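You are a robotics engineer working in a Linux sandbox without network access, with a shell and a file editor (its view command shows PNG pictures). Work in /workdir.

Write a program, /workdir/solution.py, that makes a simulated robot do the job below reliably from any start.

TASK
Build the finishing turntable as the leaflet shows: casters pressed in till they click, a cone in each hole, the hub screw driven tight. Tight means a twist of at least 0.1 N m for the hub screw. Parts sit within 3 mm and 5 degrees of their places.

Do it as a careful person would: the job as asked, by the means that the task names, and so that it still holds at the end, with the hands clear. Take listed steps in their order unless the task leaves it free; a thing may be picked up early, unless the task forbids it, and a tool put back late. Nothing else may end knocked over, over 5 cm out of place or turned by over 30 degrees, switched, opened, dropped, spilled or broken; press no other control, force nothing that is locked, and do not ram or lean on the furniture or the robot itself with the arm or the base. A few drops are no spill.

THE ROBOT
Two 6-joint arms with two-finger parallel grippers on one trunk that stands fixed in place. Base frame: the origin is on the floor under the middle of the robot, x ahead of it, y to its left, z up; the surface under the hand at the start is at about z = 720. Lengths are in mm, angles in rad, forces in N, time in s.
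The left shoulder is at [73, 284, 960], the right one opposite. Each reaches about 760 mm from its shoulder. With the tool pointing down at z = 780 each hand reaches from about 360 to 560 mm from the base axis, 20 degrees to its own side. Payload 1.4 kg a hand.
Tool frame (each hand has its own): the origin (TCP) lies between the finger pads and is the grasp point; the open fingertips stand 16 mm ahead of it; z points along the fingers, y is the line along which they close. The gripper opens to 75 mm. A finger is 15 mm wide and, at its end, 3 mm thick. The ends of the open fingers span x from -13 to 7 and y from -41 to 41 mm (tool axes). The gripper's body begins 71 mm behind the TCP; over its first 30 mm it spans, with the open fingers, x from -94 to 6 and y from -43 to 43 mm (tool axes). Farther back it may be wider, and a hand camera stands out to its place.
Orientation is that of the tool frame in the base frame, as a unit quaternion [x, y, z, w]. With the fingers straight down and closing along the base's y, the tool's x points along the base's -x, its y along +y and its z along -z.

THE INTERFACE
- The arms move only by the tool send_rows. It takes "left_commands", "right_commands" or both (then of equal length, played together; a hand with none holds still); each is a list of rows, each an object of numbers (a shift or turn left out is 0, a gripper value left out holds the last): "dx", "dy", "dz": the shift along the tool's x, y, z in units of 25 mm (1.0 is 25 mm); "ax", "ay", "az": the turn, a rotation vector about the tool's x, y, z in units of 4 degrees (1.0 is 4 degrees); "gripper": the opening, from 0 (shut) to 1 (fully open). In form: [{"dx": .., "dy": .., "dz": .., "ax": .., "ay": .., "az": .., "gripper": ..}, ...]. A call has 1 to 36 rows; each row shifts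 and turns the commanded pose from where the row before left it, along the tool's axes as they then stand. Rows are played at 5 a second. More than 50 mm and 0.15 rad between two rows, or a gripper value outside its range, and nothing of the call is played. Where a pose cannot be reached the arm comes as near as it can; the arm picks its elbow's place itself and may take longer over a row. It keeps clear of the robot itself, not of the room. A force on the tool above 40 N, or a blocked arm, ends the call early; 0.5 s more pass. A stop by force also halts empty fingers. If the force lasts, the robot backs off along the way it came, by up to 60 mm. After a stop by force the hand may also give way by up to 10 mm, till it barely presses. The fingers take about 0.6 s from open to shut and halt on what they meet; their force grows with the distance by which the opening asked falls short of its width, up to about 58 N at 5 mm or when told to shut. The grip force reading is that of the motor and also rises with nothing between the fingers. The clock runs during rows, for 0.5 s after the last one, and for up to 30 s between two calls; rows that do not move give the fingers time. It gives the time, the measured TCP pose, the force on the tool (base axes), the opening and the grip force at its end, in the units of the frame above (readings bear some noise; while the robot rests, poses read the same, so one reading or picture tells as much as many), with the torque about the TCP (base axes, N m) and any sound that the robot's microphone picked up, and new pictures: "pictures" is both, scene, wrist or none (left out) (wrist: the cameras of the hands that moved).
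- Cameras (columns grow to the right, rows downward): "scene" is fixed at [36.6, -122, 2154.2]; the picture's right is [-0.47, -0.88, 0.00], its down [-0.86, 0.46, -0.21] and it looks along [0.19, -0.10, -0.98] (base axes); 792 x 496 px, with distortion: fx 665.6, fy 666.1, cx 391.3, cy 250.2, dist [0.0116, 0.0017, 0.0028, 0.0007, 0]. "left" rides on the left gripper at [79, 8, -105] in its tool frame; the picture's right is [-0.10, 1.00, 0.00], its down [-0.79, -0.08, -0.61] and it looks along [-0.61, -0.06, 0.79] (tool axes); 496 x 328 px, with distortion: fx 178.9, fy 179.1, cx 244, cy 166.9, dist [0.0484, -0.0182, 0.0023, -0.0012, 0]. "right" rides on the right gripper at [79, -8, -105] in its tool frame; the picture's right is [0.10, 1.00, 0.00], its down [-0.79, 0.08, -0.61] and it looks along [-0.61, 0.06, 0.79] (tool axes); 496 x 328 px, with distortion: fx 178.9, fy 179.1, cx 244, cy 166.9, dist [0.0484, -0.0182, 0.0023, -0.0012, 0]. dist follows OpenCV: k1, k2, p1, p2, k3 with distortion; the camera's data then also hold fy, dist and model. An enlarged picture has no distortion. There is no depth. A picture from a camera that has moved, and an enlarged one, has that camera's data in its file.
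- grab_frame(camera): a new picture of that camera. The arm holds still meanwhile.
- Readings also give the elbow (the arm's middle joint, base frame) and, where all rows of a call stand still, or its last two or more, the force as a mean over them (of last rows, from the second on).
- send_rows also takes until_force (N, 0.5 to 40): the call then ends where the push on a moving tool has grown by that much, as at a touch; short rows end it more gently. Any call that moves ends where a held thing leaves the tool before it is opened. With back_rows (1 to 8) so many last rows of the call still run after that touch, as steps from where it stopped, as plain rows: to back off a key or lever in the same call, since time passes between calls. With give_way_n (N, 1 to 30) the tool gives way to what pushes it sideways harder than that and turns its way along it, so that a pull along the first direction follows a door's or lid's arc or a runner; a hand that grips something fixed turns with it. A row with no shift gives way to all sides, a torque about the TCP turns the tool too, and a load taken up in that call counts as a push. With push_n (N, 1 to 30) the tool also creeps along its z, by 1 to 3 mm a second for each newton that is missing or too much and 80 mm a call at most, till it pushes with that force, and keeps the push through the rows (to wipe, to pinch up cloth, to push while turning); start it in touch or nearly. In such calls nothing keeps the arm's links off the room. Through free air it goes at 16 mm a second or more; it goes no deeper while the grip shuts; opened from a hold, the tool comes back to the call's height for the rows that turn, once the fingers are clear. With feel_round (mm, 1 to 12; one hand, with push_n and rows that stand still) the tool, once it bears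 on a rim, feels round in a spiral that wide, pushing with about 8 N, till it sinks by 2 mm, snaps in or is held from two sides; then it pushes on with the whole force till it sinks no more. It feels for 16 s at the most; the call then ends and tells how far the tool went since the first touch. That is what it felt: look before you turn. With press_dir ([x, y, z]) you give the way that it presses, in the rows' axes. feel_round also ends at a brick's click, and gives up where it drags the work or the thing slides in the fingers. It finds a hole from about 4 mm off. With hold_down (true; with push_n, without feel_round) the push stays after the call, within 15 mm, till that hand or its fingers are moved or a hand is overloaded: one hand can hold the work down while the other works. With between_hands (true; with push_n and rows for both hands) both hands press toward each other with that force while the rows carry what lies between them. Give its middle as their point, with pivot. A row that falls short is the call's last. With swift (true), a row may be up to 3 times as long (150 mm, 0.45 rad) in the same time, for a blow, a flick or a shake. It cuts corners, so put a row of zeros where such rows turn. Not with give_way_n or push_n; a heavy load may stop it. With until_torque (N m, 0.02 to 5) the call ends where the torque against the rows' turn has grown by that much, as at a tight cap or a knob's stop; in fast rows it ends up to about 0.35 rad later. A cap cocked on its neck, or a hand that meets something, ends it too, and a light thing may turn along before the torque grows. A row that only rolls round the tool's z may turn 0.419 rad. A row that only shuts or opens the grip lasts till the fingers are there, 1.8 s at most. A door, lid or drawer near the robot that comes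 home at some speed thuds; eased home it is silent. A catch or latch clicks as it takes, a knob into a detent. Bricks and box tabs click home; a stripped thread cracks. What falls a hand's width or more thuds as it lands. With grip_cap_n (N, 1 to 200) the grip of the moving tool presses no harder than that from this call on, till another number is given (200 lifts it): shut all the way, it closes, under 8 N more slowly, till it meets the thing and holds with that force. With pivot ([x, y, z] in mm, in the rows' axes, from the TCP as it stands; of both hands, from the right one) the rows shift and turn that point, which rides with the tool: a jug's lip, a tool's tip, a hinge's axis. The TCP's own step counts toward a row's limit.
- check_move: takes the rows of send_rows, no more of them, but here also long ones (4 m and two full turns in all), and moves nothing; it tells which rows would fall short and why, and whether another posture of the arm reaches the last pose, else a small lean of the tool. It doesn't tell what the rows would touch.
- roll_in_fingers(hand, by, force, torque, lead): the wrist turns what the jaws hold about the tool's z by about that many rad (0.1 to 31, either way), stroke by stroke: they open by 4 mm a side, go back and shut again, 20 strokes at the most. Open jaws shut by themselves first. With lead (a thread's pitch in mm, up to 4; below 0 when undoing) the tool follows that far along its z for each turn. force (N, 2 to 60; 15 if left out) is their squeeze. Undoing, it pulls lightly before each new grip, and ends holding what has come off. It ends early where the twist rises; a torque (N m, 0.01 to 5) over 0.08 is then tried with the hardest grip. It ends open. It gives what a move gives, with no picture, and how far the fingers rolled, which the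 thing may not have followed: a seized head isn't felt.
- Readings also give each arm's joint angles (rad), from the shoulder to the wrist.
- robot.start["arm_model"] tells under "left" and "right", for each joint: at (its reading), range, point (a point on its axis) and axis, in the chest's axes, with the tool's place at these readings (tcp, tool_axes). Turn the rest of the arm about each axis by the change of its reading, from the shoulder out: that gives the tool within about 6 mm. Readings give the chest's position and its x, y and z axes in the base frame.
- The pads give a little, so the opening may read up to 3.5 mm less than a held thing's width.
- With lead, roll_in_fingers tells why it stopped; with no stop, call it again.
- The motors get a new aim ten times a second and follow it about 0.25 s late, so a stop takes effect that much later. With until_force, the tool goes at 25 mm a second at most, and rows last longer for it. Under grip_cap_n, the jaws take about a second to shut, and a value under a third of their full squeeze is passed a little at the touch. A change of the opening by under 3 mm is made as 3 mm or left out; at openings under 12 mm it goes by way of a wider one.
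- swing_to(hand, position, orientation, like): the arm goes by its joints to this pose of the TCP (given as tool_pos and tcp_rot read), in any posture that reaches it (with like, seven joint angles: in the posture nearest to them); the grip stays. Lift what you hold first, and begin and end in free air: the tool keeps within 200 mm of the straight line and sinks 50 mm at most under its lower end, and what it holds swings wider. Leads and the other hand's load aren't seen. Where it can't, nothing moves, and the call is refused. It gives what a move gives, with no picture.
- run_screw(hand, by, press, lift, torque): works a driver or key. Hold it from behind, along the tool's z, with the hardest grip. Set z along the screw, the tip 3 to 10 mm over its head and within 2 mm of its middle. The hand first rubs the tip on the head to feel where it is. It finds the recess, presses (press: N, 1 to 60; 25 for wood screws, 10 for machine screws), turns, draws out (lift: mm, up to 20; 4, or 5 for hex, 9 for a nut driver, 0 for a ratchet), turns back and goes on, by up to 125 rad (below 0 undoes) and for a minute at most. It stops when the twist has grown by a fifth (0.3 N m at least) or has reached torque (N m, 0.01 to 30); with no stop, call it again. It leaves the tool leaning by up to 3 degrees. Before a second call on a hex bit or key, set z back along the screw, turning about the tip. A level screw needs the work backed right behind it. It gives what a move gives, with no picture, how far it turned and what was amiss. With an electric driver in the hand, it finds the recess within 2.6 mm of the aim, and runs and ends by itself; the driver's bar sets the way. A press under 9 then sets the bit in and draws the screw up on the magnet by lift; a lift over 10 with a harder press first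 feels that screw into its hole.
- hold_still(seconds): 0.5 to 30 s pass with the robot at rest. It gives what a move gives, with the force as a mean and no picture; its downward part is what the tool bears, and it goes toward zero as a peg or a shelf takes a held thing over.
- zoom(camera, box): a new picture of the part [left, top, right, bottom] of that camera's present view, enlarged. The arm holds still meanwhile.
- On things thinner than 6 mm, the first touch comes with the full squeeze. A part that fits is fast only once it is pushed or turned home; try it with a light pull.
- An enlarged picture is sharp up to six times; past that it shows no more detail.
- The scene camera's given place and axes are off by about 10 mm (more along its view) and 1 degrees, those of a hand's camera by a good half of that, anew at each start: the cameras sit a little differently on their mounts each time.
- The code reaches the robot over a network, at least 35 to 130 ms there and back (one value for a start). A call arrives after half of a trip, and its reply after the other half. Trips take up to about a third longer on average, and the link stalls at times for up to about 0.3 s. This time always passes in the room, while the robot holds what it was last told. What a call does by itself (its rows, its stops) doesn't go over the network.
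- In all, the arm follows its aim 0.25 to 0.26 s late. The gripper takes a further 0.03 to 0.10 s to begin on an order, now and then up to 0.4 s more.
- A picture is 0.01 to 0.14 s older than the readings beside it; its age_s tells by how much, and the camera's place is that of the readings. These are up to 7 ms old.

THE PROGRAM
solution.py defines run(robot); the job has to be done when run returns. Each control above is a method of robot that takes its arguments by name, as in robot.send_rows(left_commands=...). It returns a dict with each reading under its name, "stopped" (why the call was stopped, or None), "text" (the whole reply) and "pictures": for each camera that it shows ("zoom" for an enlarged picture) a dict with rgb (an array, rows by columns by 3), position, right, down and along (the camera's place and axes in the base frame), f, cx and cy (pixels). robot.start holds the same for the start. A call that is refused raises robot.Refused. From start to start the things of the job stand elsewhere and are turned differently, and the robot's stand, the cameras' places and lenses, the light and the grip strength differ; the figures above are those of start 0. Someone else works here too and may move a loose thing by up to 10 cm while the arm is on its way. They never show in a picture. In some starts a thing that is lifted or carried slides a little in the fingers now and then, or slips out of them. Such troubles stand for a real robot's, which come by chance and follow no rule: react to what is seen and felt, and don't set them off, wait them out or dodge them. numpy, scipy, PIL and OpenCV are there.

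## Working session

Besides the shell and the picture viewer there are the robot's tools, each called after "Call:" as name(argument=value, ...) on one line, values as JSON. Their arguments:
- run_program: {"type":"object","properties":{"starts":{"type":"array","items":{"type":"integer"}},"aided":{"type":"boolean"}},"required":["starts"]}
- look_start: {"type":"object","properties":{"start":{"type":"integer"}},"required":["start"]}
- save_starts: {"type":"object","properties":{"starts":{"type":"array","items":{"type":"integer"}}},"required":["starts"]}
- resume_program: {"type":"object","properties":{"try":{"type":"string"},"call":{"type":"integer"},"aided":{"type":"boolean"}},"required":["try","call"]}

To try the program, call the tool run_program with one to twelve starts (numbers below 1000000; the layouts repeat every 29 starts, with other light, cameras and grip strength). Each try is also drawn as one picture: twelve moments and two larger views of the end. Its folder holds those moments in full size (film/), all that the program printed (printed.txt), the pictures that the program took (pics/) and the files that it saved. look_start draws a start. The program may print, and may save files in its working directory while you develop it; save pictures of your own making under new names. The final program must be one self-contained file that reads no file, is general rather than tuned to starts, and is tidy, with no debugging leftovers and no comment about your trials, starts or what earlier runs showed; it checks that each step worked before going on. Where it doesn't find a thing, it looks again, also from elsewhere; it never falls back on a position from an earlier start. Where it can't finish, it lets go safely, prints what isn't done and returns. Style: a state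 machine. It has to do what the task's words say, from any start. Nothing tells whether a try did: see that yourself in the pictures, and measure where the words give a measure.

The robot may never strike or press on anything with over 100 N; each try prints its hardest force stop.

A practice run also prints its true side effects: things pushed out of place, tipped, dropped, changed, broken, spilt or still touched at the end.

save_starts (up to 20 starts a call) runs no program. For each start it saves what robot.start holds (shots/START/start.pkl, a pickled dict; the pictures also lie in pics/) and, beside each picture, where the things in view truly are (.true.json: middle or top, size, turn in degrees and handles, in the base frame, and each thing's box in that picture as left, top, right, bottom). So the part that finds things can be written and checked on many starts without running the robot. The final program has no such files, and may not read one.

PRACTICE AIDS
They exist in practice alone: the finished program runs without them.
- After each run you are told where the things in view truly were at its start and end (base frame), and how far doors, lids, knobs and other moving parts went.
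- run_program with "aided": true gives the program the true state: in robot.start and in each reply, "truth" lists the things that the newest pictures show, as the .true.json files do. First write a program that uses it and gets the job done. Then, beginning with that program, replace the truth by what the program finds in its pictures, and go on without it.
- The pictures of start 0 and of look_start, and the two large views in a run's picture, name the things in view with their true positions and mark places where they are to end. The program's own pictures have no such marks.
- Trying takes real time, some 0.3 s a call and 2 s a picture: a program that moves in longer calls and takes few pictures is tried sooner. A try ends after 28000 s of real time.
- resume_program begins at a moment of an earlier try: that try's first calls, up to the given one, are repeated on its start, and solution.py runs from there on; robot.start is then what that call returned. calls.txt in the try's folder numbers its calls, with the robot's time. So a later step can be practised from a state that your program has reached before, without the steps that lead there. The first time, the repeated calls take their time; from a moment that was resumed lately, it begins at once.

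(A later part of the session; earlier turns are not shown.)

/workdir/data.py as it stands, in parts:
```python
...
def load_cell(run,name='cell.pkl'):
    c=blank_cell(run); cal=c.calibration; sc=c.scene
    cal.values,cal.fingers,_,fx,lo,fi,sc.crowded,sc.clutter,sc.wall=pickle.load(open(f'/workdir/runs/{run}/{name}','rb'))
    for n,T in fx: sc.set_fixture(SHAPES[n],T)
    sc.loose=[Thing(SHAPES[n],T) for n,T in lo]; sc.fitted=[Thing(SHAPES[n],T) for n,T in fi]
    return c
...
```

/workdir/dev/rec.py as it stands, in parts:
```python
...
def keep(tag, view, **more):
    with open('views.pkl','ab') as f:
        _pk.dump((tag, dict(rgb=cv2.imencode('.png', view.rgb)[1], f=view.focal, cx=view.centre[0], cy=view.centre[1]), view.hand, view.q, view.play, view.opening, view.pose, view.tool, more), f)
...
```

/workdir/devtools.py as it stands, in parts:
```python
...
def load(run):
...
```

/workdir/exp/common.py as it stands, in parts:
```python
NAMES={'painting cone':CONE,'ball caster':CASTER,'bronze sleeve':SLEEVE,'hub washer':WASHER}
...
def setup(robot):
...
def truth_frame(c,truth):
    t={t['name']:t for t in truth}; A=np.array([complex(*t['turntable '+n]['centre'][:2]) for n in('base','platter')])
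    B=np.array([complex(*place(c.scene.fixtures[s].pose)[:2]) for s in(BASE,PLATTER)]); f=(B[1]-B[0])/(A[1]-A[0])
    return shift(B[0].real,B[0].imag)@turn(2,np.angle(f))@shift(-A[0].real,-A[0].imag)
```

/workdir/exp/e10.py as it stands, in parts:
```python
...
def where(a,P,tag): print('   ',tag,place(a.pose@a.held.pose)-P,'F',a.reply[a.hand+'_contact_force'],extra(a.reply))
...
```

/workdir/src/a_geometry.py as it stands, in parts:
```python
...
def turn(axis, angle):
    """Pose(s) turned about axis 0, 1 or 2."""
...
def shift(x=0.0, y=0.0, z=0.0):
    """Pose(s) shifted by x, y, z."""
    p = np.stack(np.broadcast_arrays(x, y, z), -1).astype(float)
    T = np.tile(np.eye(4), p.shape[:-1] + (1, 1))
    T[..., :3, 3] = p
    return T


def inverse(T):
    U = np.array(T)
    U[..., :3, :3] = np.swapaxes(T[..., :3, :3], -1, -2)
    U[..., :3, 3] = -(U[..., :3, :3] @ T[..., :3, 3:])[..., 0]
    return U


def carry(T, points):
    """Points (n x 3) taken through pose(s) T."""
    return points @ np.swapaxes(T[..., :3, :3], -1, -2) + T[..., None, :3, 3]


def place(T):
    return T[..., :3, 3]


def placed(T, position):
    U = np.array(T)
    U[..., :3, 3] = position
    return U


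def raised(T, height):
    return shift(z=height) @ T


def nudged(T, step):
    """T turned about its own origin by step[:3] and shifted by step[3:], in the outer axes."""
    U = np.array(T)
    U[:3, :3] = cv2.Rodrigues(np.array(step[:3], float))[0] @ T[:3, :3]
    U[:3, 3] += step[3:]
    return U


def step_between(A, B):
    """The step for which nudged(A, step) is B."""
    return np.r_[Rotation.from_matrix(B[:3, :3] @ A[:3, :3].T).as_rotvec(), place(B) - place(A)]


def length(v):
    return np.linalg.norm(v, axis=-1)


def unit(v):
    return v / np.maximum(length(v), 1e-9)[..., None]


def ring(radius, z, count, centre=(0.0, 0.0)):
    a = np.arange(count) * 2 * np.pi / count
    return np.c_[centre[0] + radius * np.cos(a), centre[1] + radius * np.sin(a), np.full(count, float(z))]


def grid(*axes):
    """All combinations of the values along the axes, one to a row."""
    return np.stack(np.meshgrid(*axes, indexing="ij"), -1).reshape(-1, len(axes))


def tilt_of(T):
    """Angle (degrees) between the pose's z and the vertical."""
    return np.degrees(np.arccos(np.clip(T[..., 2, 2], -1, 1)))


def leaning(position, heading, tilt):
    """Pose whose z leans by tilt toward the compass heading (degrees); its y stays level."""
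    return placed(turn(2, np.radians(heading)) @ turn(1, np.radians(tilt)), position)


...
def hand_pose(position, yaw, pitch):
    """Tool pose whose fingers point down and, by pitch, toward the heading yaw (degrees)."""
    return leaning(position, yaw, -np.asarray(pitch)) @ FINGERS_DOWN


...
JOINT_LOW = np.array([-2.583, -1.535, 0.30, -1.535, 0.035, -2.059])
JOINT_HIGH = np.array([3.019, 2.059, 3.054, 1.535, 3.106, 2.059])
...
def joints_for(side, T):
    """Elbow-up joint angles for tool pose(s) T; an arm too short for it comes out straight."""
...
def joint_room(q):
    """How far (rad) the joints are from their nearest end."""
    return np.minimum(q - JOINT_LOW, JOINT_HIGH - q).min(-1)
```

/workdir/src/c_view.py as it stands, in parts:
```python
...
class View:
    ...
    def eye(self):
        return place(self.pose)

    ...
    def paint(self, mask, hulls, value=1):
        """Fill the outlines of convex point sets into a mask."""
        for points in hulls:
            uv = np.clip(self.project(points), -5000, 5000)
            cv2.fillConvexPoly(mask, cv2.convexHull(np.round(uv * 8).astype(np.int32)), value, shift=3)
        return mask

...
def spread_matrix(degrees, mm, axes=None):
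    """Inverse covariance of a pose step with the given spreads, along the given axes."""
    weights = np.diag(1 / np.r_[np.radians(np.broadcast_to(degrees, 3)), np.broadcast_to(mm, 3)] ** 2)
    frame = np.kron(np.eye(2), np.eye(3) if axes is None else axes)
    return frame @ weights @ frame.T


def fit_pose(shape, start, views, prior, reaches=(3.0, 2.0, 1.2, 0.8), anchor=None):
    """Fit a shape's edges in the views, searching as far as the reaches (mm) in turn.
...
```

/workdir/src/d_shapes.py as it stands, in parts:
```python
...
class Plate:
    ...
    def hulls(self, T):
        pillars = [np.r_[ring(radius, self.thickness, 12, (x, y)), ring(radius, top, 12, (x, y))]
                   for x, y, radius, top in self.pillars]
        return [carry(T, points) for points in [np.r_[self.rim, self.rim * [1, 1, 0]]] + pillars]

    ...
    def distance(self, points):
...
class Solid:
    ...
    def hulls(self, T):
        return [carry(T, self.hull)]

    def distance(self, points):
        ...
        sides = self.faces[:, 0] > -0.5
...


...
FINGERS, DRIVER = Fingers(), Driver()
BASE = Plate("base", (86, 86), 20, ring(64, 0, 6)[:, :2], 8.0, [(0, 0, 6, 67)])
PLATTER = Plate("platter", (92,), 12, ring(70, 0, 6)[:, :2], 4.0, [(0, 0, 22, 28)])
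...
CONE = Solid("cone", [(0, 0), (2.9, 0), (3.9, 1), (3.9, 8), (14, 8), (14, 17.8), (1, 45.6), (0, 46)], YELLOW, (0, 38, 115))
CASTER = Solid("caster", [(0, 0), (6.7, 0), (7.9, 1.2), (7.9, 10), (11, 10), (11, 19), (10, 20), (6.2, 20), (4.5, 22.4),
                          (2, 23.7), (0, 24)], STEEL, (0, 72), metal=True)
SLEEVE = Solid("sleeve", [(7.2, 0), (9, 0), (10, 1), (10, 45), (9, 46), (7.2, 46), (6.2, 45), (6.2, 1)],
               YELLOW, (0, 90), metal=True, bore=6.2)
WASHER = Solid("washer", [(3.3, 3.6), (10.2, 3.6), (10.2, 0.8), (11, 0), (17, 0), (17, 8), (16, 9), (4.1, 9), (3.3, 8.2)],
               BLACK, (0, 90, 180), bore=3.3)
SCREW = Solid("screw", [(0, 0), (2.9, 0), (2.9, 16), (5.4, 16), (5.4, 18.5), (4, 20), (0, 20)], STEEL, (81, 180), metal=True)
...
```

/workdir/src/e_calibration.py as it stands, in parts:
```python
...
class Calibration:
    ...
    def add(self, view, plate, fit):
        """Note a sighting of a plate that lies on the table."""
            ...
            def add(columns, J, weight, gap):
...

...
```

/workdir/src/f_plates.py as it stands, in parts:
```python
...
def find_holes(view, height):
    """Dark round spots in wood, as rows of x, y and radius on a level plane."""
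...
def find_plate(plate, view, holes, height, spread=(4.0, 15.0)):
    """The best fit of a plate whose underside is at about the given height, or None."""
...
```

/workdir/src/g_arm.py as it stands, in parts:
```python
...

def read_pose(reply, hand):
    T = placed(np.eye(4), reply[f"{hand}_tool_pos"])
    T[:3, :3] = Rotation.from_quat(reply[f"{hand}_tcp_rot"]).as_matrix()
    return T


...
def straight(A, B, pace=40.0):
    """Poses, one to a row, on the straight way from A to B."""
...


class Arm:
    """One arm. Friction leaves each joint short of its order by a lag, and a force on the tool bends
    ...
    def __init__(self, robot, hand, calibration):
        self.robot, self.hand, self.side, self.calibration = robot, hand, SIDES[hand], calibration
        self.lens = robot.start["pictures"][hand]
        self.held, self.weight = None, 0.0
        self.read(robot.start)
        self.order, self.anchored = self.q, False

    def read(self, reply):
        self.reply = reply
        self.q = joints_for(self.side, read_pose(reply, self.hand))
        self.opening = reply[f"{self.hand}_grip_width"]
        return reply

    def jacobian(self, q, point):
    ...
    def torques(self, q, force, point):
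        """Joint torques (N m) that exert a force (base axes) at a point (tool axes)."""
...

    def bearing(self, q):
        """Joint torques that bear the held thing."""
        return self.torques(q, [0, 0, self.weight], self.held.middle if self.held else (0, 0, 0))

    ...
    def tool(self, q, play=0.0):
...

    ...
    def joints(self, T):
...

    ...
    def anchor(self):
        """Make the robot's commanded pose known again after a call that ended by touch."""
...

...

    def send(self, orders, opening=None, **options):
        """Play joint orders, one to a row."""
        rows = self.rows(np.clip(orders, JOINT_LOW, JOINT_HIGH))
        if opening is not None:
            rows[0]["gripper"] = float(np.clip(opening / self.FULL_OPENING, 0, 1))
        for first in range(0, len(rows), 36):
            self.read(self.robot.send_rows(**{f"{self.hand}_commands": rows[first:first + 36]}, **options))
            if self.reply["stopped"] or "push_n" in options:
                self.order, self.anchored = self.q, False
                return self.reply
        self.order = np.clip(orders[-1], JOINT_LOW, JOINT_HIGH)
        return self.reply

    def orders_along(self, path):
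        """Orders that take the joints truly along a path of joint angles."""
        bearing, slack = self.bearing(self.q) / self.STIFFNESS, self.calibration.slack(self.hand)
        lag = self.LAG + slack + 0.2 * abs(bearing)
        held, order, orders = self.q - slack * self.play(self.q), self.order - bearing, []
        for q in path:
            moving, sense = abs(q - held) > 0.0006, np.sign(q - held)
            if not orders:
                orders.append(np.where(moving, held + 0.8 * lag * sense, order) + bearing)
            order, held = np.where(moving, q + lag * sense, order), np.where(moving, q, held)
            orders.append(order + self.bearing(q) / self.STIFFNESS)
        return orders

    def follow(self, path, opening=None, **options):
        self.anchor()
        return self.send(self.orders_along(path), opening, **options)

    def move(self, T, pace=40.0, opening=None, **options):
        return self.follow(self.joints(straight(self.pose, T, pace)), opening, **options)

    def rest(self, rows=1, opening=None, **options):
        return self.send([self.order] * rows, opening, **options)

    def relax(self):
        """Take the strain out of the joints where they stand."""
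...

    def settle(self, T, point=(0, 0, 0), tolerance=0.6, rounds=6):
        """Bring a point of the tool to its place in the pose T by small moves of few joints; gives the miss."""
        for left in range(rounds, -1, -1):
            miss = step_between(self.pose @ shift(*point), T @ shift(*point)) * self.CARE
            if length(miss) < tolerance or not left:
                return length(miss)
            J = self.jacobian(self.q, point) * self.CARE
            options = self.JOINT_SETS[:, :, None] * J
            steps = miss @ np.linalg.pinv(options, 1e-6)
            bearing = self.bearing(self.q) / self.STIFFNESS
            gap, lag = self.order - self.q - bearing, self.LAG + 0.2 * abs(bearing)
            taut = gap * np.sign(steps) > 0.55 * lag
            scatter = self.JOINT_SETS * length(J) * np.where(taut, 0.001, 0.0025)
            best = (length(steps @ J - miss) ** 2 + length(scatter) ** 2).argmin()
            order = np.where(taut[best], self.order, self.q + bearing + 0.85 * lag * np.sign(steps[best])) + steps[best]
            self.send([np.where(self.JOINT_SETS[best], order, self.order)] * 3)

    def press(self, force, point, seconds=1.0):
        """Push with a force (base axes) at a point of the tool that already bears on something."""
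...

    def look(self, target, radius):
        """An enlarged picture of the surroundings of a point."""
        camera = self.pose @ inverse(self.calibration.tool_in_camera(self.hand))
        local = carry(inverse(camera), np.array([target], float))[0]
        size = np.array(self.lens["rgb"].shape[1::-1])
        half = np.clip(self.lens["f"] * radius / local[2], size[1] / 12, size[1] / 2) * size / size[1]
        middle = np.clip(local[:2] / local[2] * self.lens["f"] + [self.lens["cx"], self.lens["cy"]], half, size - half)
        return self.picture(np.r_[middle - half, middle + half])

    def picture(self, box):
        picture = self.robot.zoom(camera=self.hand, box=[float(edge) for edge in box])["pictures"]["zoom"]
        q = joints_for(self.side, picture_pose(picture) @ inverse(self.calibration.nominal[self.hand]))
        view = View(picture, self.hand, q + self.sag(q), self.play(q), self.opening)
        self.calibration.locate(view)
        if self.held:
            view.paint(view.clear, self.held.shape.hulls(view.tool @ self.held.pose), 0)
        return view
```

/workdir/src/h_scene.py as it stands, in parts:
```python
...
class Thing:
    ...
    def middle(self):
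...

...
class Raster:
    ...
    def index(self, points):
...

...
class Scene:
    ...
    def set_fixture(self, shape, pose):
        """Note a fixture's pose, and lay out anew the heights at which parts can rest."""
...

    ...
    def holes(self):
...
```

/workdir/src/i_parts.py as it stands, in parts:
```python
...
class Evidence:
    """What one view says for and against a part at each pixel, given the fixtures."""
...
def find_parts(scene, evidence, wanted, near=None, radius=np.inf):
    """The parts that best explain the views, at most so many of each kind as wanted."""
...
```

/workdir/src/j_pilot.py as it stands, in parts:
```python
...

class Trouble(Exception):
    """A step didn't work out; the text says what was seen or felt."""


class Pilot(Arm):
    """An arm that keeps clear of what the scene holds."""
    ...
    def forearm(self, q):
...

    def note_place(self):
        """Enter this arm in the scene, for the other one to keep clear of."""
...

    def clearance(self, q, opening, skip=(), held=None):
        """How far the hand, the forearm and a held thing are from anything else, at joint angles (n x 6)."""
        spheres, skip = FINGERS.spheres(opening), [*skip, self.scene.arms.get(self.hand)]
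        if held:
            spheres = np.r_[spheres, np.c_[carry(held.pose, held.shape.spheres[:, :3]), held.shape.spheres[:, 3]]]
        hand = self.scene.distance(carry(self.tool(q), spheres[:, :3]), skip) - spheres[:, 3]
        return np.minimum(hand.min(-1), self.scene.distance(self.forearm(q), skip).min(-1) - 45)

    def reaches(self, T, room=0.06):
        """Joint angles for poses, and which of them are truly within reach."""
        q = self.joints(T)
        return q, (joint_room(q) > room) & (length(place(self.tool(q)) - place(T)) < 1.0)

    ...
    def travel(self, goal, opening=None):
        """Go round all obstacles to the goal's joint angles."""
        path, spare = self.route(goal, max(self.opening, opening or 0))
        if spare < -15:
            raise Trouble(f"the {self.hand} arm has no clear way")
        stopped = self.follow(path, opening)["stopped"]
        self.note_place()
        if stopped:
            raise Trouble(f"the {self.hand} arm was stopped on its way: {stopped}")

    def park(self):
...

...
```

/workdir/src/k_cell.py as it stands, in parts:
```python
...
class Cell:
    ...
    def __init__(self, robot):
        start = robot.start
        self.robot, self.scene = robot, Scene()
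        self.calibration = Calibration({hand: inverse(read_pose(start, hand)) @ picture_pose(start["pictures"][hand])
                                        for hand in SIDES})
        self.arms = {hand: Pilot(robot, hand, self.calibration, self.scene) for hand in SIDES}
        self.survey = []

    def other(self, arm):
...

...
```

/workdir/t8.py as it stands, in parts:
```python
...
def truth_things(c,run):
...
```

Call:
run_program(starts=[0], aided=true)

```text
start 0: the program ran to its end; ended at 579 s after 338 calls; force stops 0; side effects: none; picture: runs/017_start0/film.png
truly, at the start (base frame, mm): turntable base middle [307.0, -278.0, 753.0], turned -97.0 degrees; bronze sleeve middle [296.0, -105.0, 743.0], turned -159.0 degrees; turntable platter middle [468.0, 76.0, 734.0], turned 76.0 degrees; hub washer middle [234.0, -39.0, 724.0], turned 177.0 degrees; painting cone middle [497.0, -128.0, 743.0], turned -64.0 degrees; painting cone middle [590.0, -493.0, 730.0], turned 121.0 degrees; painting cone middle [595.0, -528.0, 743.0], turned 140.0 degrees; painting cone middle [568.0, -197.0, 743.0], turned 105.0 degrees; painting cone middle [507.0, -596.0, 743.0], turned 40.0 degrees; painting cone middle [340.0, -625.0, 743.0], turned 41.0 degrees; ball caster middle [307.0, -571.0, 732.0], turned -16.0 degrees; ball caster middle [412.0, -153.0, 732.0], turned 96.0 degrees; ball caster middle [458.0, -255.0, 732.0], turned 107.0 degrees; ball caster middle [445.0, -327.0, 732.0], turned 103.0 degrees; ball caster middle [499.0, -281.0, 732.0], turned 5.0 degrees; ball caster middle [227.0, -523.0, 732.0], turned -143.0 degrees
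truly, at the end (base frame, mm): turntable base middle [307.0, -278.0, 753.0], turned -97.0 degrees; bronze sleeve middle [296.0, -105.0, 743.0], turned -159.0 degrees; turntable platter middle [468.0, 76.0, 734.0], turned 76.0 degrees; hub washer middle [234.0, -39.0, 724.0], turned 177.0 degrees; painting cone middle [497.0, -128.0, 743.0], turned -64.0 degrees; painting cone middle [590.0, -493.0, 730.0], turned 121.0 degrees; painting cone middle [595.0, -528.0, 743.0], turned 140.0 degrees; painting cone middle [568.0, -197.0, 743.0], turned 105.0 degrees; painting cone middle [507.0, -596.0, 743.0], turned 40.0 degrees; painting cone middle [340.0, -625.0, 743.0], turned 41.0 degrees; ball caster middle [307.0, -571.0, 732.0], turned -16.0 degrees; ball caster middle [412.0, -153.0, 732.0], turned 96.0 degrees; ball caster middle [458.0, -255.0, 732.0], turned 107.0 degrees; ball caster middle [445.0, -327.0, 732.0], turned 103.0 degrees; ball caster middle [499.0, -281.0, 732.0], turned 5.0 degrees; ball caster middle [227.0, -523.0, 732.0], turned -143.0 degrees
```

```bash
cd /workdir && sed 's/  */ /g' runs/017_start0/out.txt
```

```text
[330, 300, 850] room 0.7154125610382083
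 A lateral rms by round [1.39 0.96 0.49 0.42] z [2.7 2.7 0.64 0.56] descent [-0.43 -0.27 -4.91] [0.29 0.47 0.43]
 B4 lateral rms by round [0.99 1.01 0.72 0.82] z [2.22 0.51 0.97 0.33] descent [ 0.02 -0.11 -2.79] [0.43 0.18 0.28]
 B8 lateral rms by round [1.17 0.98 0.73 1.14] z [2.59 0.32 0.88 0.52] descent [-0.03 -0.23 -3.14] [0.11 0.1 0.5 ]
[470, 150, 850] room 0.4855777897230622
 A lateral rms by round [1.88 1.39 1.29 0.52] z [1.77 3.11 3.28 2.46] descent [-0.51 0.02 -4.08] [0.57 0.38 1.77]
 B4 lateral rms by round [1.64 1.63 1.03 0.85] z [1.69 1.94 0.83 1.51] descent [ 0.65 -0.52 -1.6 ] [0.34 0.29 0.92]
 B8 lateral rms by round [1.71 1.35 1.2 0.89] z [0.64 1.72 1.04 1.11] descent [ 0.54 -0.33 -1.92] [0.42 0.22 0.83]
[400, 60, 850] room 0.41718349371113717
 A lateral rms by round [1.63 0.73 0.51 0.94] z [0.98 2.1 2.48 2.48] descent [-0.67 0.23 -4.17] [0.42 0.46 0.5 ]
 B4 lateral rms by round [2.45 1.4 0.89 1.01] z [1.75 1.11 1.25 1.27] descent [-0.61 0.4 -4.1 ] [0.38 0.55 1.15]
 B8 lateral rms by round [2.41 1.33 1.27 2.04] z [1.08 0.45 1.32 1.36] descent [ 0.65 -0.58 -2.05] [0.27 0.46 0.72]
[420, 380, 850] room 0.10534077002595432
 A lateral rms by round [2.42 1.92 2.37 1.26] z [4.74 5.9 4.79 1.16] descent [ 0.24 0.2 -6.37] [1.46 0.43 1.72]
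 B4 lateral rms by round [4.25 1.7 1.36 1.29] z [8.09 1.88 0.52 0.51] descent [ 0.55 0.27 -2.79] [0.83 0.37 2.1 ]
 B8 lateral rms by round [4.48 1.39 1.51 1.06] z [8.18 2.81 1.47 1.37] descent [ 0.51 0.35 -2.34] [0.5 0.23 1.03]
```

```bash
cd /workdir
python - <<'E'
p='/workdir/src/g_arm.py'; s=open(p).read()
s=s.replace('''            order = np.where(taut[best], self.order, self.q + bearing + 0.85 * lag * np.sign(steps[best])) + steps[best]
            self.send([np.where(self.JOINT_SETS[best], order, self.order)] * 3)
''','''            step, sense = steps[best], np.sign(steps[best]) * self.JOINT_SETS[best]
            order = np.where(taut[best] | (sense == 0), self.order, self.q + bearing + 0.85 * lag * sense) + step
            self.send([order + 0.3 * lag * sense] + [order] * 3)
''')
s=s.replace('''    def follow(self, path, opening=None, **options):
        self.anchor()
        return self.send(self.orders_along(path), opening, **options)

    def move(self, T, pace=40.0, opening=None, **options):
        return self.follow(self.joints(straight(self.pose, T, pace)), opening, **options)

    def rest(self, rows=1, opening=None, **options):
        return self.send([self.order] * rows, opening, **options)
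''','''    def follow(self, path, opening=None, still=2):
        self.anchor()
        orders = self.orders_along(path)
        return self.send(orders + orders[-1:] * still, opening)

    def move(self, T, pace=40.0, opening=None, still=2):
        return self.follow(self.joints(straight(self.pose, T, pace)), opening, still)

    def rest(self, rows=1, opening=None):
        self.anchor()
        return self.send([self.order] * rows, opening)
''')
a=s.index('    def send(self'); b=s.index('    def orders_along')
s=s[:a]+'''    def send(self, orders, opening=None):
        """Play joint orders, one to a row."""
        orders = np.clip(orders, JOINT_LOW, JOINT_HIGH)
        rows = self.rows(orders)
        if opening is not None:
            rows[0]["gripper"] = float(np.clip(opening / self.FULL_OPENING, 0, 1))
        for first in range(0, len(rows), 36):
            self.read(self.robot.send_rows(**{f"{self.hand}_commands": rows[first:first + 36]}))
            if self.reply["stopped"]:
                self.order, self.anchored = self.q, False
                raise Trouble(f"the {self.hand} arm was stopped: {self.reply['stopped']}")
        self.order = orders[-1]

'''+s[b:]
s=s.replace('return self.send(','self.send(').replace('return self.follow(','self.follow(')
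s=s.replace('''        self.opening = reply[f"{self.hand}_grip_width"]
        return reply
''','''        self.opening = reply[f"{self.hand}_grip_width"]
        self.sounds += [reply["heard"]] if reply.get("heard") else []
''').replace('self.held, self.weight = None, 0.0','self.held, self.sounds = None, []')
s=s.replace('''        return self.torques(q, [0, 0, self.weight], self.held.middle if self.held else (0, 0, 0))''','''        return self.torques(q, [0, 0, self.held.shape.weight], self.held.middle) if self.held else np.zeros(6)''')
s=s.replace('def read_pose(','''class Trouble(Exception):
    """A step didn't work out; the text says what was seen or felt."""


def read_pose(''',1)
s=s.replace('''        if self.held:
            view.paint(view.clear, self.held.shape.hulls(view.tool @ self.held.pose), 0)
''','')
open(p,'w').write(s)

p='/workdir/src/j_pilot.py'; s=open(p).read()
s=s.replace('''class Trouble(Exception):
    """A step didn't work out; the text says what was seen or felt."""


''','')
a=s.index('    def clearance('); b=s.index('    def reaches(')
s=s[:a]+'''    def gaps(self, q, opening, skip=(), held=None):
        """How far each piece of the hand, the forearm and a held thing is from anything else, at joint angles (n x 6)."""
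        spheres, skip = FINGERS.spheres(opening), [*skip, self.scene.arms.get(self.hand)]
        spheres[:, 3] += 0.04 * (FINGERS.TIP - spheres[:, 2])
        if held:
            spheres = np.r_[spheres, np.c_[carry(held.pose, held.shape.spheres[:, :3]), held.shape.spheres[:, 3]]]
        hand = self.scene.distance(carry(self.tool(q), spheres[:, :3]), skip) - spheres[:, 3]
        return np.c_[hand, self.scene.distance(self.forearm(q), skip) - 45]

    def clearance(self, q, opening, held=None):
        return self.gaps(q, opening, held=held).min(-1)

'''+s[b:]
s=s.replace('''        stopped = self.follow(path, opening)["stopped"]
        self.note_place()
        if stopped:
            raise Trouble(f"the {self.hand} arm was stopped on its way: {stopped}")
''','''        self.follow(path, opening)
        self.note_place()
''')
s+='''
    def look(self, target, radius):
        """An enlarged picture in which what the hand holds is masked."""
        view = super().look(target, radius)
        if self.held:
            view.paint(view.clear, self.held.shape.hulls(view.tool @ self.held.pose), 0)
        return view
'''
open(p,'w').write(s)

p='/workdir/src/d_shapes.py'; s=open(p).read()
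s=s.replace('''KIT = {''','''

def handled(shape, width, grips, stages, weight):
    """Tell how a part is handled: its width (mm) between the fingers, the heights on its axis at which they
    take it, the tilts at which it may be set down on the table, and its weight (N)."""
    shape.width, shape.grips, shape.stages, shape.weight = width, grips, stages, weight


handled(CONE, 28, [15], (0, 40, 46, 115), 0.1)
handled(CASTER, 22, [17], (0, 72), 0.3)
handled(SLEEVE, 20, [36], (0, 90), 0.7)
handled(WASHER, 34, [6, 3], (0, 12, 90, 95, 180), 0.1)
handled(SCREW, 10.8, [17.5], (81,), 0.05)
handled(PLATTER, 44, [19.5], (0,), 2.0)
DRIVER.weight = 4.3
KIT = {''')
open(p,'w').write(s)
E
cat > src/l_hand.py <<'E'
# ---------------------------------------------------------------- taking and placing parts

def heading_of(T):
    return np.degrees(np.arctan2(T[..., 1, 2], T[..., 0, 2]))


def levelled(T):
    """The same turned part's pose, spun about its own axis so that its y is level."""
    return leaning(place(T), heading_of(T), tilt_of(T))


def spun(poses, angles):
    return (poses[..., None, :, :] @ turn(2, np.radians(angles))).reshape(-1, 4, 4)


def ways_round(pose):
    """Poses that look the same as a part's pose, and whose y is about level."""
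    if tilt_of(pose) % 180 < 12 or tilt_of(pose) > 168:
        return spun(levelled(pose), np.arange(0, 360, 15))
    return spun(levelled(pose), np.add.outer([0, 180], [-24, -12, 0, 12, 24]).ravel())


class Transfer:
    """A way for an arm to move a part: the tool's poses at which it takes it and sets it down,
    the part's pose in the fingers, their opening before they shut, and the cost of it all."""

    def __init__(self, arm, cost, grasp, taking, setting, opening):
        self.arm, self.cost, self.grasp, self.taking, self.setting, self.opening = arm, cost, grasp, taking, setting, opening


class Hand(Pilot):
    """An arm that takes parts and sets them in."""

    PADS = np.array([[-1, 11, 0], [-1, 12.8, 1], [-3.5, 13, 2], [1.8, 13, 2]])
    RELEASE = 9.0

    def grasps(self, shape):
        """A part's possible poses in the fingers, and the cost of the place on the pads (x, z, cost) that each uses."""
        pad, height, lean = grid(range(len(self.PADS)), shape.grips, np.arange(-180, 180, 5)).T
        x, z, cost = self.PADS[pad.astype(int)].T
        return shift(x, 0, z) @ inverse(hand_pose(np.zeros(3), 0, lean)) @ shift(z=-height), cost

    def ease(self, T, opening, skip=(), lift=30.0):
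        """The cost of working at tool poses: infinite out of reach, and high close to anything."""
        cost = np.full(len(T), np.inf)
        some = np.nonzero((T[:, 2, 2] < -0.45) & (abs(T[:, 2, 1]) < 0.5))[0]
        some = some[joint_room(joints_for(self.side, T[some])) > -0.08]
        q, fine = self.reaches(T[some], 0.05)
        fine &= self.reaches(raised(T[some], lift), 0.03)[1]
        if fine.any():
            q, some = q[fine], some[fine]
            gaps = self.gaps(q, opening, skip)
            slant = np.degrees(np.arccos(np.minimum(-T[some, 2, 2], 1)))
            cost[some] = (0.004 * (np.maximum(6 - gaps, 0) ** 2).sum(1) + 12 * np.maximum(0.8 - gaps.min(1), 0)
                          + (slant / 25) ** 2 * np.where(T[some, 2, 0] < 0, 1.3, 1) + 25 * T[some, 2, 1] ** 2
                          + 12 * np.maximum(0.3 - joint_room(q), 0) + 0.3 * q[:, 5] ** 2 + 2 * (q[:, 4] - np.pi / 2) ** 2)
        return cost

    def best_poses(self, poses, grasps, opening, skip, lift=30.0):
        """For each grasp the best tool pose with the part at one of the poses, and its cost."""
        T = poses @ inverse(grasps)[:, None]
        cost = self.ease(T.reshape(-1, 4, 4), opening, skip, lift).reshape(T.shape[:2])
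        return T[np.arange(len(T)), cost.argmin(1)], cost.min(1)

    def takings(self, part):
        """The grasps by which this hand can take a part: costs, grasps, tool poses and openings."""
        grasps, cost = self.grasps(part.shape)
        poses, found = ways_round(part.pose), []
        if part.shape is SLEEVE:
            poses = np.r_[poses, ways_round(part.pose @ shift(z=SLEEVE.height) @ turn(1, np.pi))]
        for spare, narrow in ((14, 0.0), (7, 2.0)):
            T, more = self.best_poses(poses, grasps, part.shape.width + spare, [part])
            found.append((cost + more + narrow, grasps, T, np.full(len(T), part.shape.width + spare)))
        columns = [np.concatenate(column) for column in zip(*found)]
        return [column[columns[0] < 45] for column in columns]

    def transfer(self, part, takings, goals, lift=30.0):
        """The best way to bring a part to one of the goal poses, or None."""
        cost, grasps, T, openings = takings
        if not len(cost):
            return None
        setting, more = self.best_poses(goals, grasps, part.shape.width + self.RELEASE, [part], lift)
        k = (cost + more).argmin()
        return Transfer(self, cost[k] + more[k], grasps[k], T[k], setting[k], openings[k]) if more[k] < 45 else None

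    def inspect(self, slack=1.0):
        """Measure where the held part sits in the fingers; it may have slid by about the slack (mm)."""
        held = self.held
        view = Arm.look(self, carry(self.pose, held.middle[None])[0], 0.65 * held.shape.extent + 14)
        prior = spread_matrix((1, 2 * slack, 10), (1.5 * slack, 0.7, slack), view.tool[:3, :3])
        fit = fit_pose(held.shape, view.tool @ held.pose, [view], prior, (2.5 * slack, 1.5, 1.0, 0.6))
        held.pose = inverse(view.tool) @ fit.pose
        return fit.support

    def close_on(self, part, T):
        """From just above a part, go down to the tool pose, shut the fingers and lift it."""
        grasp = inverse(T) @ part.pose
        self.move(raised(T, 3), 15)
        for _ in range(2):
            self.settle(T, (0, 0, 12), 1.0, 4)
            view = self.look(part.middle, 0.65 * part.shape.extent + 14)
            part.pose = fit_pose(part.shape, part.pose, [view], spread_matrix((1, 1, 8), (2, 2, 1)), (2.5, 1.5, 1.0, 0.6)).pose
            seen = placed(T, place(T) + part.middle - carry(T @ grasp, part.shape.middle)[0])
            T, miss = seen, (place(seen) - place(self.pose)) @ T[:3, :3]
            if length(miss * [1, 0.6, 1]) < 1.8:
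                break
        self.rest(3, 0)
        if abs(self.opening + 1.5 - part.shape.width) > 3:
            raise Trouble(f"the fingers shut to {self.opening} mm on the {part.shape.name}")
        pose = inverse(self.pose) @ part.pose
        grip = carry(pose, np.array([[0, 0, part.shape.grips[0]]]))[0]
        axis = unit(pose[:3, 2] * [1, 0, 1])
        squared = nudged(np.eye(4), np.r_[np.cross(pose[:3, 2], axis), 0, 0, 0])
        self.held = Thing(part.shape, shift(*grip * [1, 0, 1]) @ squared @ shift(*-grip) @ pose)

    def upright_at(self, seat):
        """The tool pose, turned as little as can be, at which the held part has the seat's place and axis."""
        part = self.pose @ self.held.pose
        return placed(nudged(part, np.r_[np.cross(part[:3, 2], seat[:3, 2]), 0, 0, 0]), place(seat)) @ inverse(self.held.pose)

    @property
    def foot(self):
        return place(self.pose @ self.held.pose)

    def let_go(self):
        """Open a little without stirring the part, and rise from it; gives the part as it was left."""
        self.relax()
        part = Thing(self.held.shape, self.pose @ self.held.pose)
        self.rest(3, part.shape.width + self.RELEASE)
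        self.held = None
        return part
E
cat > exp/e13.py <<'E'
import os
def truth_parts(c):
    n=int(os.getcwd().split('start')[-1])%29
    tr=_pk.load(open('/workdir/truths.pkl','rb'))[n]; F=truth_frame(c,tr); sc=c.scene
    for t in tr:
        if t['name'] in NAMES:
            s=NAMES[t['name']]; p=carry(F,np.array([t['centre']]))[0]
            sc.loose.append(Thing(s,leaning(p,t['yaw'],t['tilt'])@shift(z=-s.height/2)))
def wrap(cls,name,tag):
    f=getattr(cls,name)
    def g(self,*a,**k):
        v=f(self,*a,**k); keep(tag,v,held=self.held and (self.held.shape.name,self.held.pose)); return v
    setattr(cls,name,g)
def F(a): return np.array(a.reply[a.hand+'_contact_force']).round()
def plan(c,parts,seat,lift):
    t0=_time.process_time(); best=[]
    for th in parts:
        for a in c.arms.values():
            tr=a.transfer(th,a.takings(th),ways_round(seat),lift)
            if tr: best.append((tr.cost,len(best),tr,th))
    if not best: return None,None
    _,_,tr,th=min(best); print('==',th.shape.name,tr.arm.hand,'cost %.1f'%tr.cost,'cpu %.1f'%(_time.process_time()-t0),'t',c.robot.t); c.other(tr.arm).park(); return tr,th
def take(c,tr,th):
    a=tr.arm; sc=c.scene; a.travel(a.joints(raised(tr.taking,35)),tr.opening)
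    if th.shape in KIT:
        v=a.look(th.middle,40); ps=find_parts(sc,[Evidence(v,sc)],{th.shape:1},th.middle,30); sc.loose.remove(th)
        if not ps or tilt_of(ps[0].pose)>5: print('not seen'); return False
        P=ps[0].pose
    else: P=fit_pose(th.shape,th.pose,[a.look(th.middle,110)],spread_matrix((1,1,10),4),(6,3,1.5,1)).pose; sc.fixtures.pop(th.shape)
    T=placed(tr.taking,place(tr.taking)+place(P)-place(th.pose)); th.pose=P
    a.close_on(th,T); H=a.held.pose; a.move(raised(a.pose,30),25); s=a.inspect()
    print('  held',place(H)-place(tr.grasp),'then',place(a.held.pose)-place(H),np.degrees(a.held.pose[:2,2]-H[:2,2]),'%.2f'%s,a.opening); return True
def refit(c,a,plate,wide=1):
    B=c.scene.fixtures[plate]; v=a.look(B.middle,130)
    for t in c.scene.fitted:
        if t.middle[2]>B.pose[2,3]+B.shape.thickness: v.paint(v.clear,t.hulls(),0)
    f=fit_pose(plate,B.pose,[v],spread_matrix((.3,.3,3*wide),(2*wide,2*wide,1.5)),(2.5*wide,2,1.5,1,.6)); d=step_between(B.pose,f.pose); B.pose=f.pose
    return '%s %.1f° s%.2f i%.2f'%(d[3:].round(1),np.degrees(d[2]),f.support,f.in_sight)
def insert(c,tr,plate,local,entry,blind=False):
    a=tr.arm; B=c.scene.fixtures[plate]; a.travel(a.joints(raised(tr.setting,entry+22)))
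    if not blind: print('  far',refit(c,a,plate,3))
    a.move(raised(a.upright_at(B.pose@shift(*local)),entry+4),12); off=np.zeros(3)
    for k in range(7):
        s=a.inspect(); txt='' if blind else refit(c,a,plate); seat=B.pose@shift(*local); T=a.upright_at(seat); n=c.robot.n
        if k>=2 or blind and k: off=ring(1.5,0,5)[k%5]
        T=shift(*off)@T; m=a.settle(raised(T,entry+2.2),place(a.held.pose),.55,5); n=c.robot.n-n; h=a.foot-place(seat)
        a.move(raised(T,entry-4),3,still=1); d=a.foot-place(seat); f1=F(a); a.press([0,0,-5],place(a.held.pose),.5); e=a.foot-place(seat); E=[0,0,entry]
        print('  peck s%.2f'%s,txt,'n',n,'hover',(h-E).round(1),'down',(d-E).round(1),f1[2],'press',(e-E).round(1),F(a)[2])
        if e[2]<entry-2.6: break
        a.relax(); a.move(raised(T,entry+4),8)
    else: print('FAILED'); return False
    a.relax(); a.move(raised(placed(T,place(T)+(a.foot-place(seat))*[1,1,0]),-3),6); print('  home',(a.foot-place(seat)).round(1),F(a),a.sounds); a.sounds=[]
    part=a.let_go(); part.pose=seat; a.look(part.middle,35); a.move(raised(a.pose,max(25,entry*.6)),25); print('  left',a.sounds); a.sounds=[]
    return part
def push(c,a,part):
    T=hand_pose(carry(part.pose,np.array([[0,0,24+16]]))[0],np.degrees(np.arctan2(-a.pose[1,0],-a.pose[0,0])),0)@shift(1)
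    a.move(raised(T,7),15,0); a.settle(raised(T,4),(0,0,16),.8,3); a.move(raised(T,-3),4); out=[]
    for k in range(5):
        out.append(((place(a.pose)-place(T)).round(1).tolist(),F(a)[2],a.sounds)); a.sounds=[]
        if k<4: a.press([0,0,-7],(0,0,16),.5)
    a.relax(); print('  push',out,(place(a.pose)-place(T)).round(1),a.sounds); a.move(raised(T,25),20)
def go(robot):
    globals()['Pilot_']=Pilot; c=setup(robot); truth_parts(c); sc=c.scene; B=sc.fixtures[BASE]; wrap(Arm,'look','look')
    def up(shape): return sorted([t for t in sc.loose if t.shape is shape and tilt_of(t.pose)<5],key=lambda t:length(t.middle-B.middle))[:2]
    def job(parts,plate,local,entry,blind=False):
        tr,th=plan(c,parts,sc.fixtures[plate].pose@shift(*local),entry+22)
        if tr is None: print('no plan'); return
        if take(c,tr,th):
            part=insert(c,tr,plate,local,entry,blind)
            if part is False: raise Trouble('stop')
            if part.shape is CASTER: push(c,tr.arm,part)
            if part.shape is PLATTER: sc.set_fixture(PLATTER,part.pose)
            else: sc.fitted.append(part)
    for i in range(6): job(up(CASTER),BASE,[*BASE.holes[i],10],10)
    job(up(SLEEVE),BASE,[0,0,20],47)
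    job([sc.fixtures[PLATTER]],BASE,[0,0,34],32,True)
    a=min(c.arms.values(),key=lambda a:length(place(a.pose)-B.middle)); P=sc.fixtures[PLATTER]; v=a.look(P.middle,130)
    f=find_plate(PLATTER,v,find_holes(v,766),754); print('platter',f and (place(f.pose)-place(B.pose),tilt_of(f.pose))); P.pose=f.pose
    for i in range(6): job(up(CONE),PLATTER,[*PLATTER.holes[i],4],8)
    job(up(WASHER),PLATTER,[0,0,29],3)
    for a in c.arms.values(): a.park()
E
sed -i 's/hand: Pilot(robot/hand: Hand(robot/' src/k_cell.py && mv src/l_hand.py src/k_hand.py && mv src/k_cell.py src/l_cell.py && python build.py exp/common.py exp/e13.py && python - <<'E'
from t8 import *
c=load_cell('015_start17'); c.scene.loose=truth_things(c,'015_start17'); B=c.scene.fixtures[BASE]
for th in c.scene.loose[:4]+c.scene.loose[-2:]+[c.scene.fixtures[PLATTER]]:
  for a in c.arms.values():
    t0=time.time(); tk=a.takings(th); t1=time.time(); tr=a.transfer(th,tk,ways_round(B.pose@shift(0,64,10) if th.shape is CASTER else B.pose@shift(0,0,70)))
    print(th.shape.name,th.middle.round(),tilt_of(th.pose).round(),a.hand,len(tk[0]),'%.1f %.1f'%(t1-t0,time.time()-t1),tr and (round(tr.cost,1),place(tr.grasp),tilt_of(tr.taking).round(),tr.opening))
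E
```

```text
1901 lines
sleeve [ 228. -106.  743.] 0.0 left 150 1.0 0.1 None
sleeve [ 228. -106.  743.] 0.0 right 136 1.2 0.2 (np.float64(1.1), array([-10.32,   0.  ,  45.77]), np.float64(165.0), np.int64(34))
washer [239. -18. 724.] 0.0 left 65 1.0 0.1 None
washer [239. -18. 724.] 0.0 right 97 1.1 0.3 (np.float64(4.7), array([-5.55,  0.  , 18.64]), np.float64(160.0), np.int64(48))
cone [ 633. -612.  743.] 0.0 left 0 0.2 0.0 None
cone [ 633. -612.  743.] 0.0 right 0 0.2 0.0 None
cone [ 208. -555.  730.] 115.0 left 0 0.1 0.0 None
cone [ 208. -555.  730.] 115.0 right 0 0.3 0.0 None
caster [ 386. -608.  732.] 0.0 left 0 0.2 0.0 None
caster [ 386. -608.  732.] 0.0 right 142 0.7 0.4 (np.float64(0.6), array([-1.,  0., 28.]), np.float64(180.0), np.int64(36))
caster [ 378. -437.  732.] 0.0 left 0 0.2 0.0 None
caster [ 378. -437.  732.] 0.0 right 136 0.8 0.4 (np.float64(0.6), array([-1.,  0., 28.]), np.float64(180.0), np.int64(36))
platter [486. -29. 726.] 0.0 left 146 0.2 0.1 None
platter [486. -29. 726.] 0.0 right 154 0.3 0.5 (np.float64(0.3), array([ 0.7 ,  0.  , 30.43]), np.float64(175.0), np.int64(58))
```

Call:
run_program(starts=[0,7,14], aided=true)

```text
start 0: the program ran to its end; ended at 764 s after 515 calls; force stops 1, the hardest at 40 N; side effects: none; picture: runs/018_start0/film.png
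truly, at the start (base frame, mm): turntable base middle [307.0, -278.0, 753.0], turned -97.0 degrees; bronze sleeve middle [296.0, -105.0, 743.0], turned -159.0 degrees; turntable platter middle [468.0, 76.0, 734.0], turned 76.0 degrees; hub washer middle [234.0, -39.0, 724.0], turned 177.0 degrees; painting cone middle [497.0, -128.0, 743.0], turned -64.0 degrees; painting cone middle [590.0, -493.0, 730.0], turned 121.0 degrees; painting cone middle [595.0, -528.0, 743.0], turned 140.0 degrees; painting cone middle [568.0, -197.0, 743.0], turned 105.0 degrees; painting cone middle [507.0, -596.0, 743.0], turned 40.0 degrees; painting cone middle [340.0, -625.0, 743.0], turned 41.0 degrees; ball caster middle [307.0, -571.0, 732.0], turned -16.0 degrees; ball caster middle [412.0, -153.0, 732.0], turned 96.0 degrees; ball caster middle [458.0, -255.0, 732.0], turned 107.0 degrees; ball caster middle [445.0, -327.0, 732.0], turned 103.0 degrees; ball caster middle [499.0, -281.0, 732.0], turned 5.0 degrees; ball caster middle [227.0, -523.0, 732.0], turned -143.0 degrees
truly, at the end (base frame, mm): turntable base middle [307.0, -278.0, 753.0], turned -97.0 degrees; bronze sleeve middle [307.0, -279.0, 764.0], turned 173.0 degrees; turntable platter middle [308.0, -279.0, 769.0], turned 70.0 degrees; hub washer middle [234.0, -39.0, 724.0], turned 177.0 degrees; painting cone middle [238.0, -291.0, 782.0], turned -20.0 degrees; painting cone middle [590.0, -493.0, 730.0], turned 121.0 degrees; painting cone middle [595.0, -528.0, 743.0], turned 140.0 degrees; painting cone middle [352.0, -333.0, 782.0], turned 88.0 degrees; painting cone middle [507.0, -596.0, 743.0], turned 40.0 degrees; painting cone middle [284.0, -345.0, 782.0], turned 46.0 degrees; ball caster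 middle [256.0, -240.0, 743.0], turned 92.0 degrees; ball caster middle [358.0, -317.0, 743.0], turned 66.0 degrees; ball caster middle [315.0, -215.0, 743.0], turned 118.0 degrees; ball caster middle [300.0, -342.0, 743.0], turned 90.0 degrees; ball caster middle [366.0, -253.0, 743.0], turned 9.0 degrees; hub screw middle [360.0, -157.0, 724.0], turned -73.0 degrees

start 7: the program ran to its end; ended at 230 s after 137 calls; force stops 0; side effects: none; picture: runs/018_start7/film.png
truly, at the start (base frame, mm): turntable base middle [489.0, -138.0, 753.0], turned 180.0 degrees; bronze sleeve middle [414.0, 199.0, 743.0], turned -32.0 degrees; turntable platter middle [596.0, 126.0, 734.0], turned 104.0 degrees; hub washer middle [330.0, 12.0, 724.0], turned 180.0 degrees; painting cone middle [341.0, -409.0, 743.0], turned 58.0 degrees; painting cone middle [510.0, -509.0, 743.0], turned -150.0 degrees; painting cone middle [454.0, -505.0, 743.0], turned -163.0 degrees; painting cone middle [689.0, -450.0, 743.0], turned -142.0 degrees; painting cone middle [365.0, -528.0, 743.0], turned 154.0 degrees; painting cone middle [637.0, -77.0, 743.0], turned 31.0 degrees; ball caster middle [455.0, -263.0, 732.0], turned 165.0 degrees; ball caster middle [509.0, -257.0, 732.0], turned 69.0 degrees; ball caster middle [634.0, -202.0, 732.0], turned 128.0 degrees; ball caster middle [448.0, 49.0, 732.0], turned 99.0 degrees; ball caster middle [496.0, -409.0, 732.0], turned 126.0 degrees; ball caster middle [373.0, -138.0, 732.0], turned -84.0 degrees
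truly, at the end (base frame, mm): turntable base middle [489.0, -138.0, 753.0], turned 180.0 degrees; bronze sleeve middle [414.0, 199.0, 743.0], turned -32.0 degrees; turntable platter middle [596.0, 126.0, 734.0], turned 104.0 degrees; hub washer middle [330.0, 12.0, 724.0], turned 180.0 degrees; painting cone middle [341.0, -409.0, 743.0], turned 58.0 degrees; painting cone middle [510.0, -509.0, 743.0], turned -150.0 degrees; painting cone middle [454.0, -505.0, 743.0], turned -163.0 degrees; painting cone middle [689.0, -450.0, 743.0], turned -142.0 degrees; painting cone middle [365.0, -528.0, 743.0], turned 154.0 degrees; painting cone middle [637.0, -77.0, 743.0], turned 31.0 degrees; ball caster middle [520.0, -193.0, 743.0], turned 143.0 degrees; ball caster middle [509.0, -257.0, 732.0], turned 69.0 degrees; ball caster middle [634.0, -202.0, 732.0], turned 128.0 degrees; ball caster middle [448.0, 49.0, 732.0], turned 99.0 degrees; ball caster middle [496.0, -409.0, 732.0], turned 126.0 degrees; ball caster middle [425.0, -137.0, 743.0], turned -75.0 degrees

start 14: the program ran to its end; ended at 286 s after 179 calls; force stops 1, the hardest at 58 N; side effects: none; picture: runs/018_start14/film.png
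truly, at the start (base frame, mm): turntable base middle [447.0, 30.0, 753.0], turned -90.0 degrees; bronze sleeve middle [513.0, 211.0, 743.0], turned -127.0 degrees; turntable platter middle [446.0, 354.0, 734.0], turned 95.0 degrees; hub washer middle [323.0, 44.0, 724.0], turned -68.0 degrees; painting cone middle [462.0, 187.0, 743.0], turned -107.0 degrees; painting cone middle [387.0, -143.0, 743.0], turned 21.0 degrees; painting cone middle [593.0, -23.0, 743.0], turned 74.0 degrees; painting cone middle [367.0, -340.0, 743.0], turned 162.0 degrees; painting cone middle [571.0, -261.0, 743.0], turned 155.0 degrees; painting cone middle [382.0, -88.0, 743.0], turned -25.0 degrees; ball caster middle [242.0, -220.0, 731.0], turned -66.0 degrees; ball caster middle [682.0, -217.0, 732.0], turned 118.0 degrees; ball caster middle [317.0, -324.0, 732.0], turned -64.0 degrees; ball caster middle [272.0, 13.0, 732.0], turned 168.0 degrees; ball caster middle [402.0, -241.0, 732.0], turned 99.0 degrees; ball caster middle [296.0, -74.0, 732.0], turned -173.0 degrees
truly, at the end (base frame, mm): turntable base middle [420.0, 61.0, 753.0], turned -103.0 degrees; bronze sleeve middle [513.0, 211.0, 743.0], turned -127.0 degrees; turntable platter middle [446.0, 354.0, 734.0], turned 95.0 degrees; hub washer middle [311.0, 50.0, 724.0], turned -53.0 degrees; painting cone middle [462.0, 187.0, 743.0], turned -107.0 degrees; painting cone middle [387.0, -143.0, 743.0], turned 21.0 degrees; painting cone middle [593.0, -23.0, 743.0], turned 74.0 degrees; painting cone middle [367.0, -340.0, 743.0], turned 162.0 degrees; painting cone middle [571.0, -261.0, 743.0], turned 155.0 degrees; painting cone middle [382.0, -88.0, 743.0], turned -25.0 degrees; ball caster middle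 [242.0, -220.0, 731.0], turned -66.0 degrees; ball caster middle [682.0, -217.0, 732.0], turned 118.0 degrees; ball caster middle [404.0, 1.0, 749.0], turned -54.0 degrees; ball caster middle [373.0, 105.0, 743.0], turned -177.0 degrees; ball caster middle [402.0, -241.0, 732.0], turned 99.0 degrees; ball caster middle [434.0, 123.0, 743.0], turned -159.0 degrees
```

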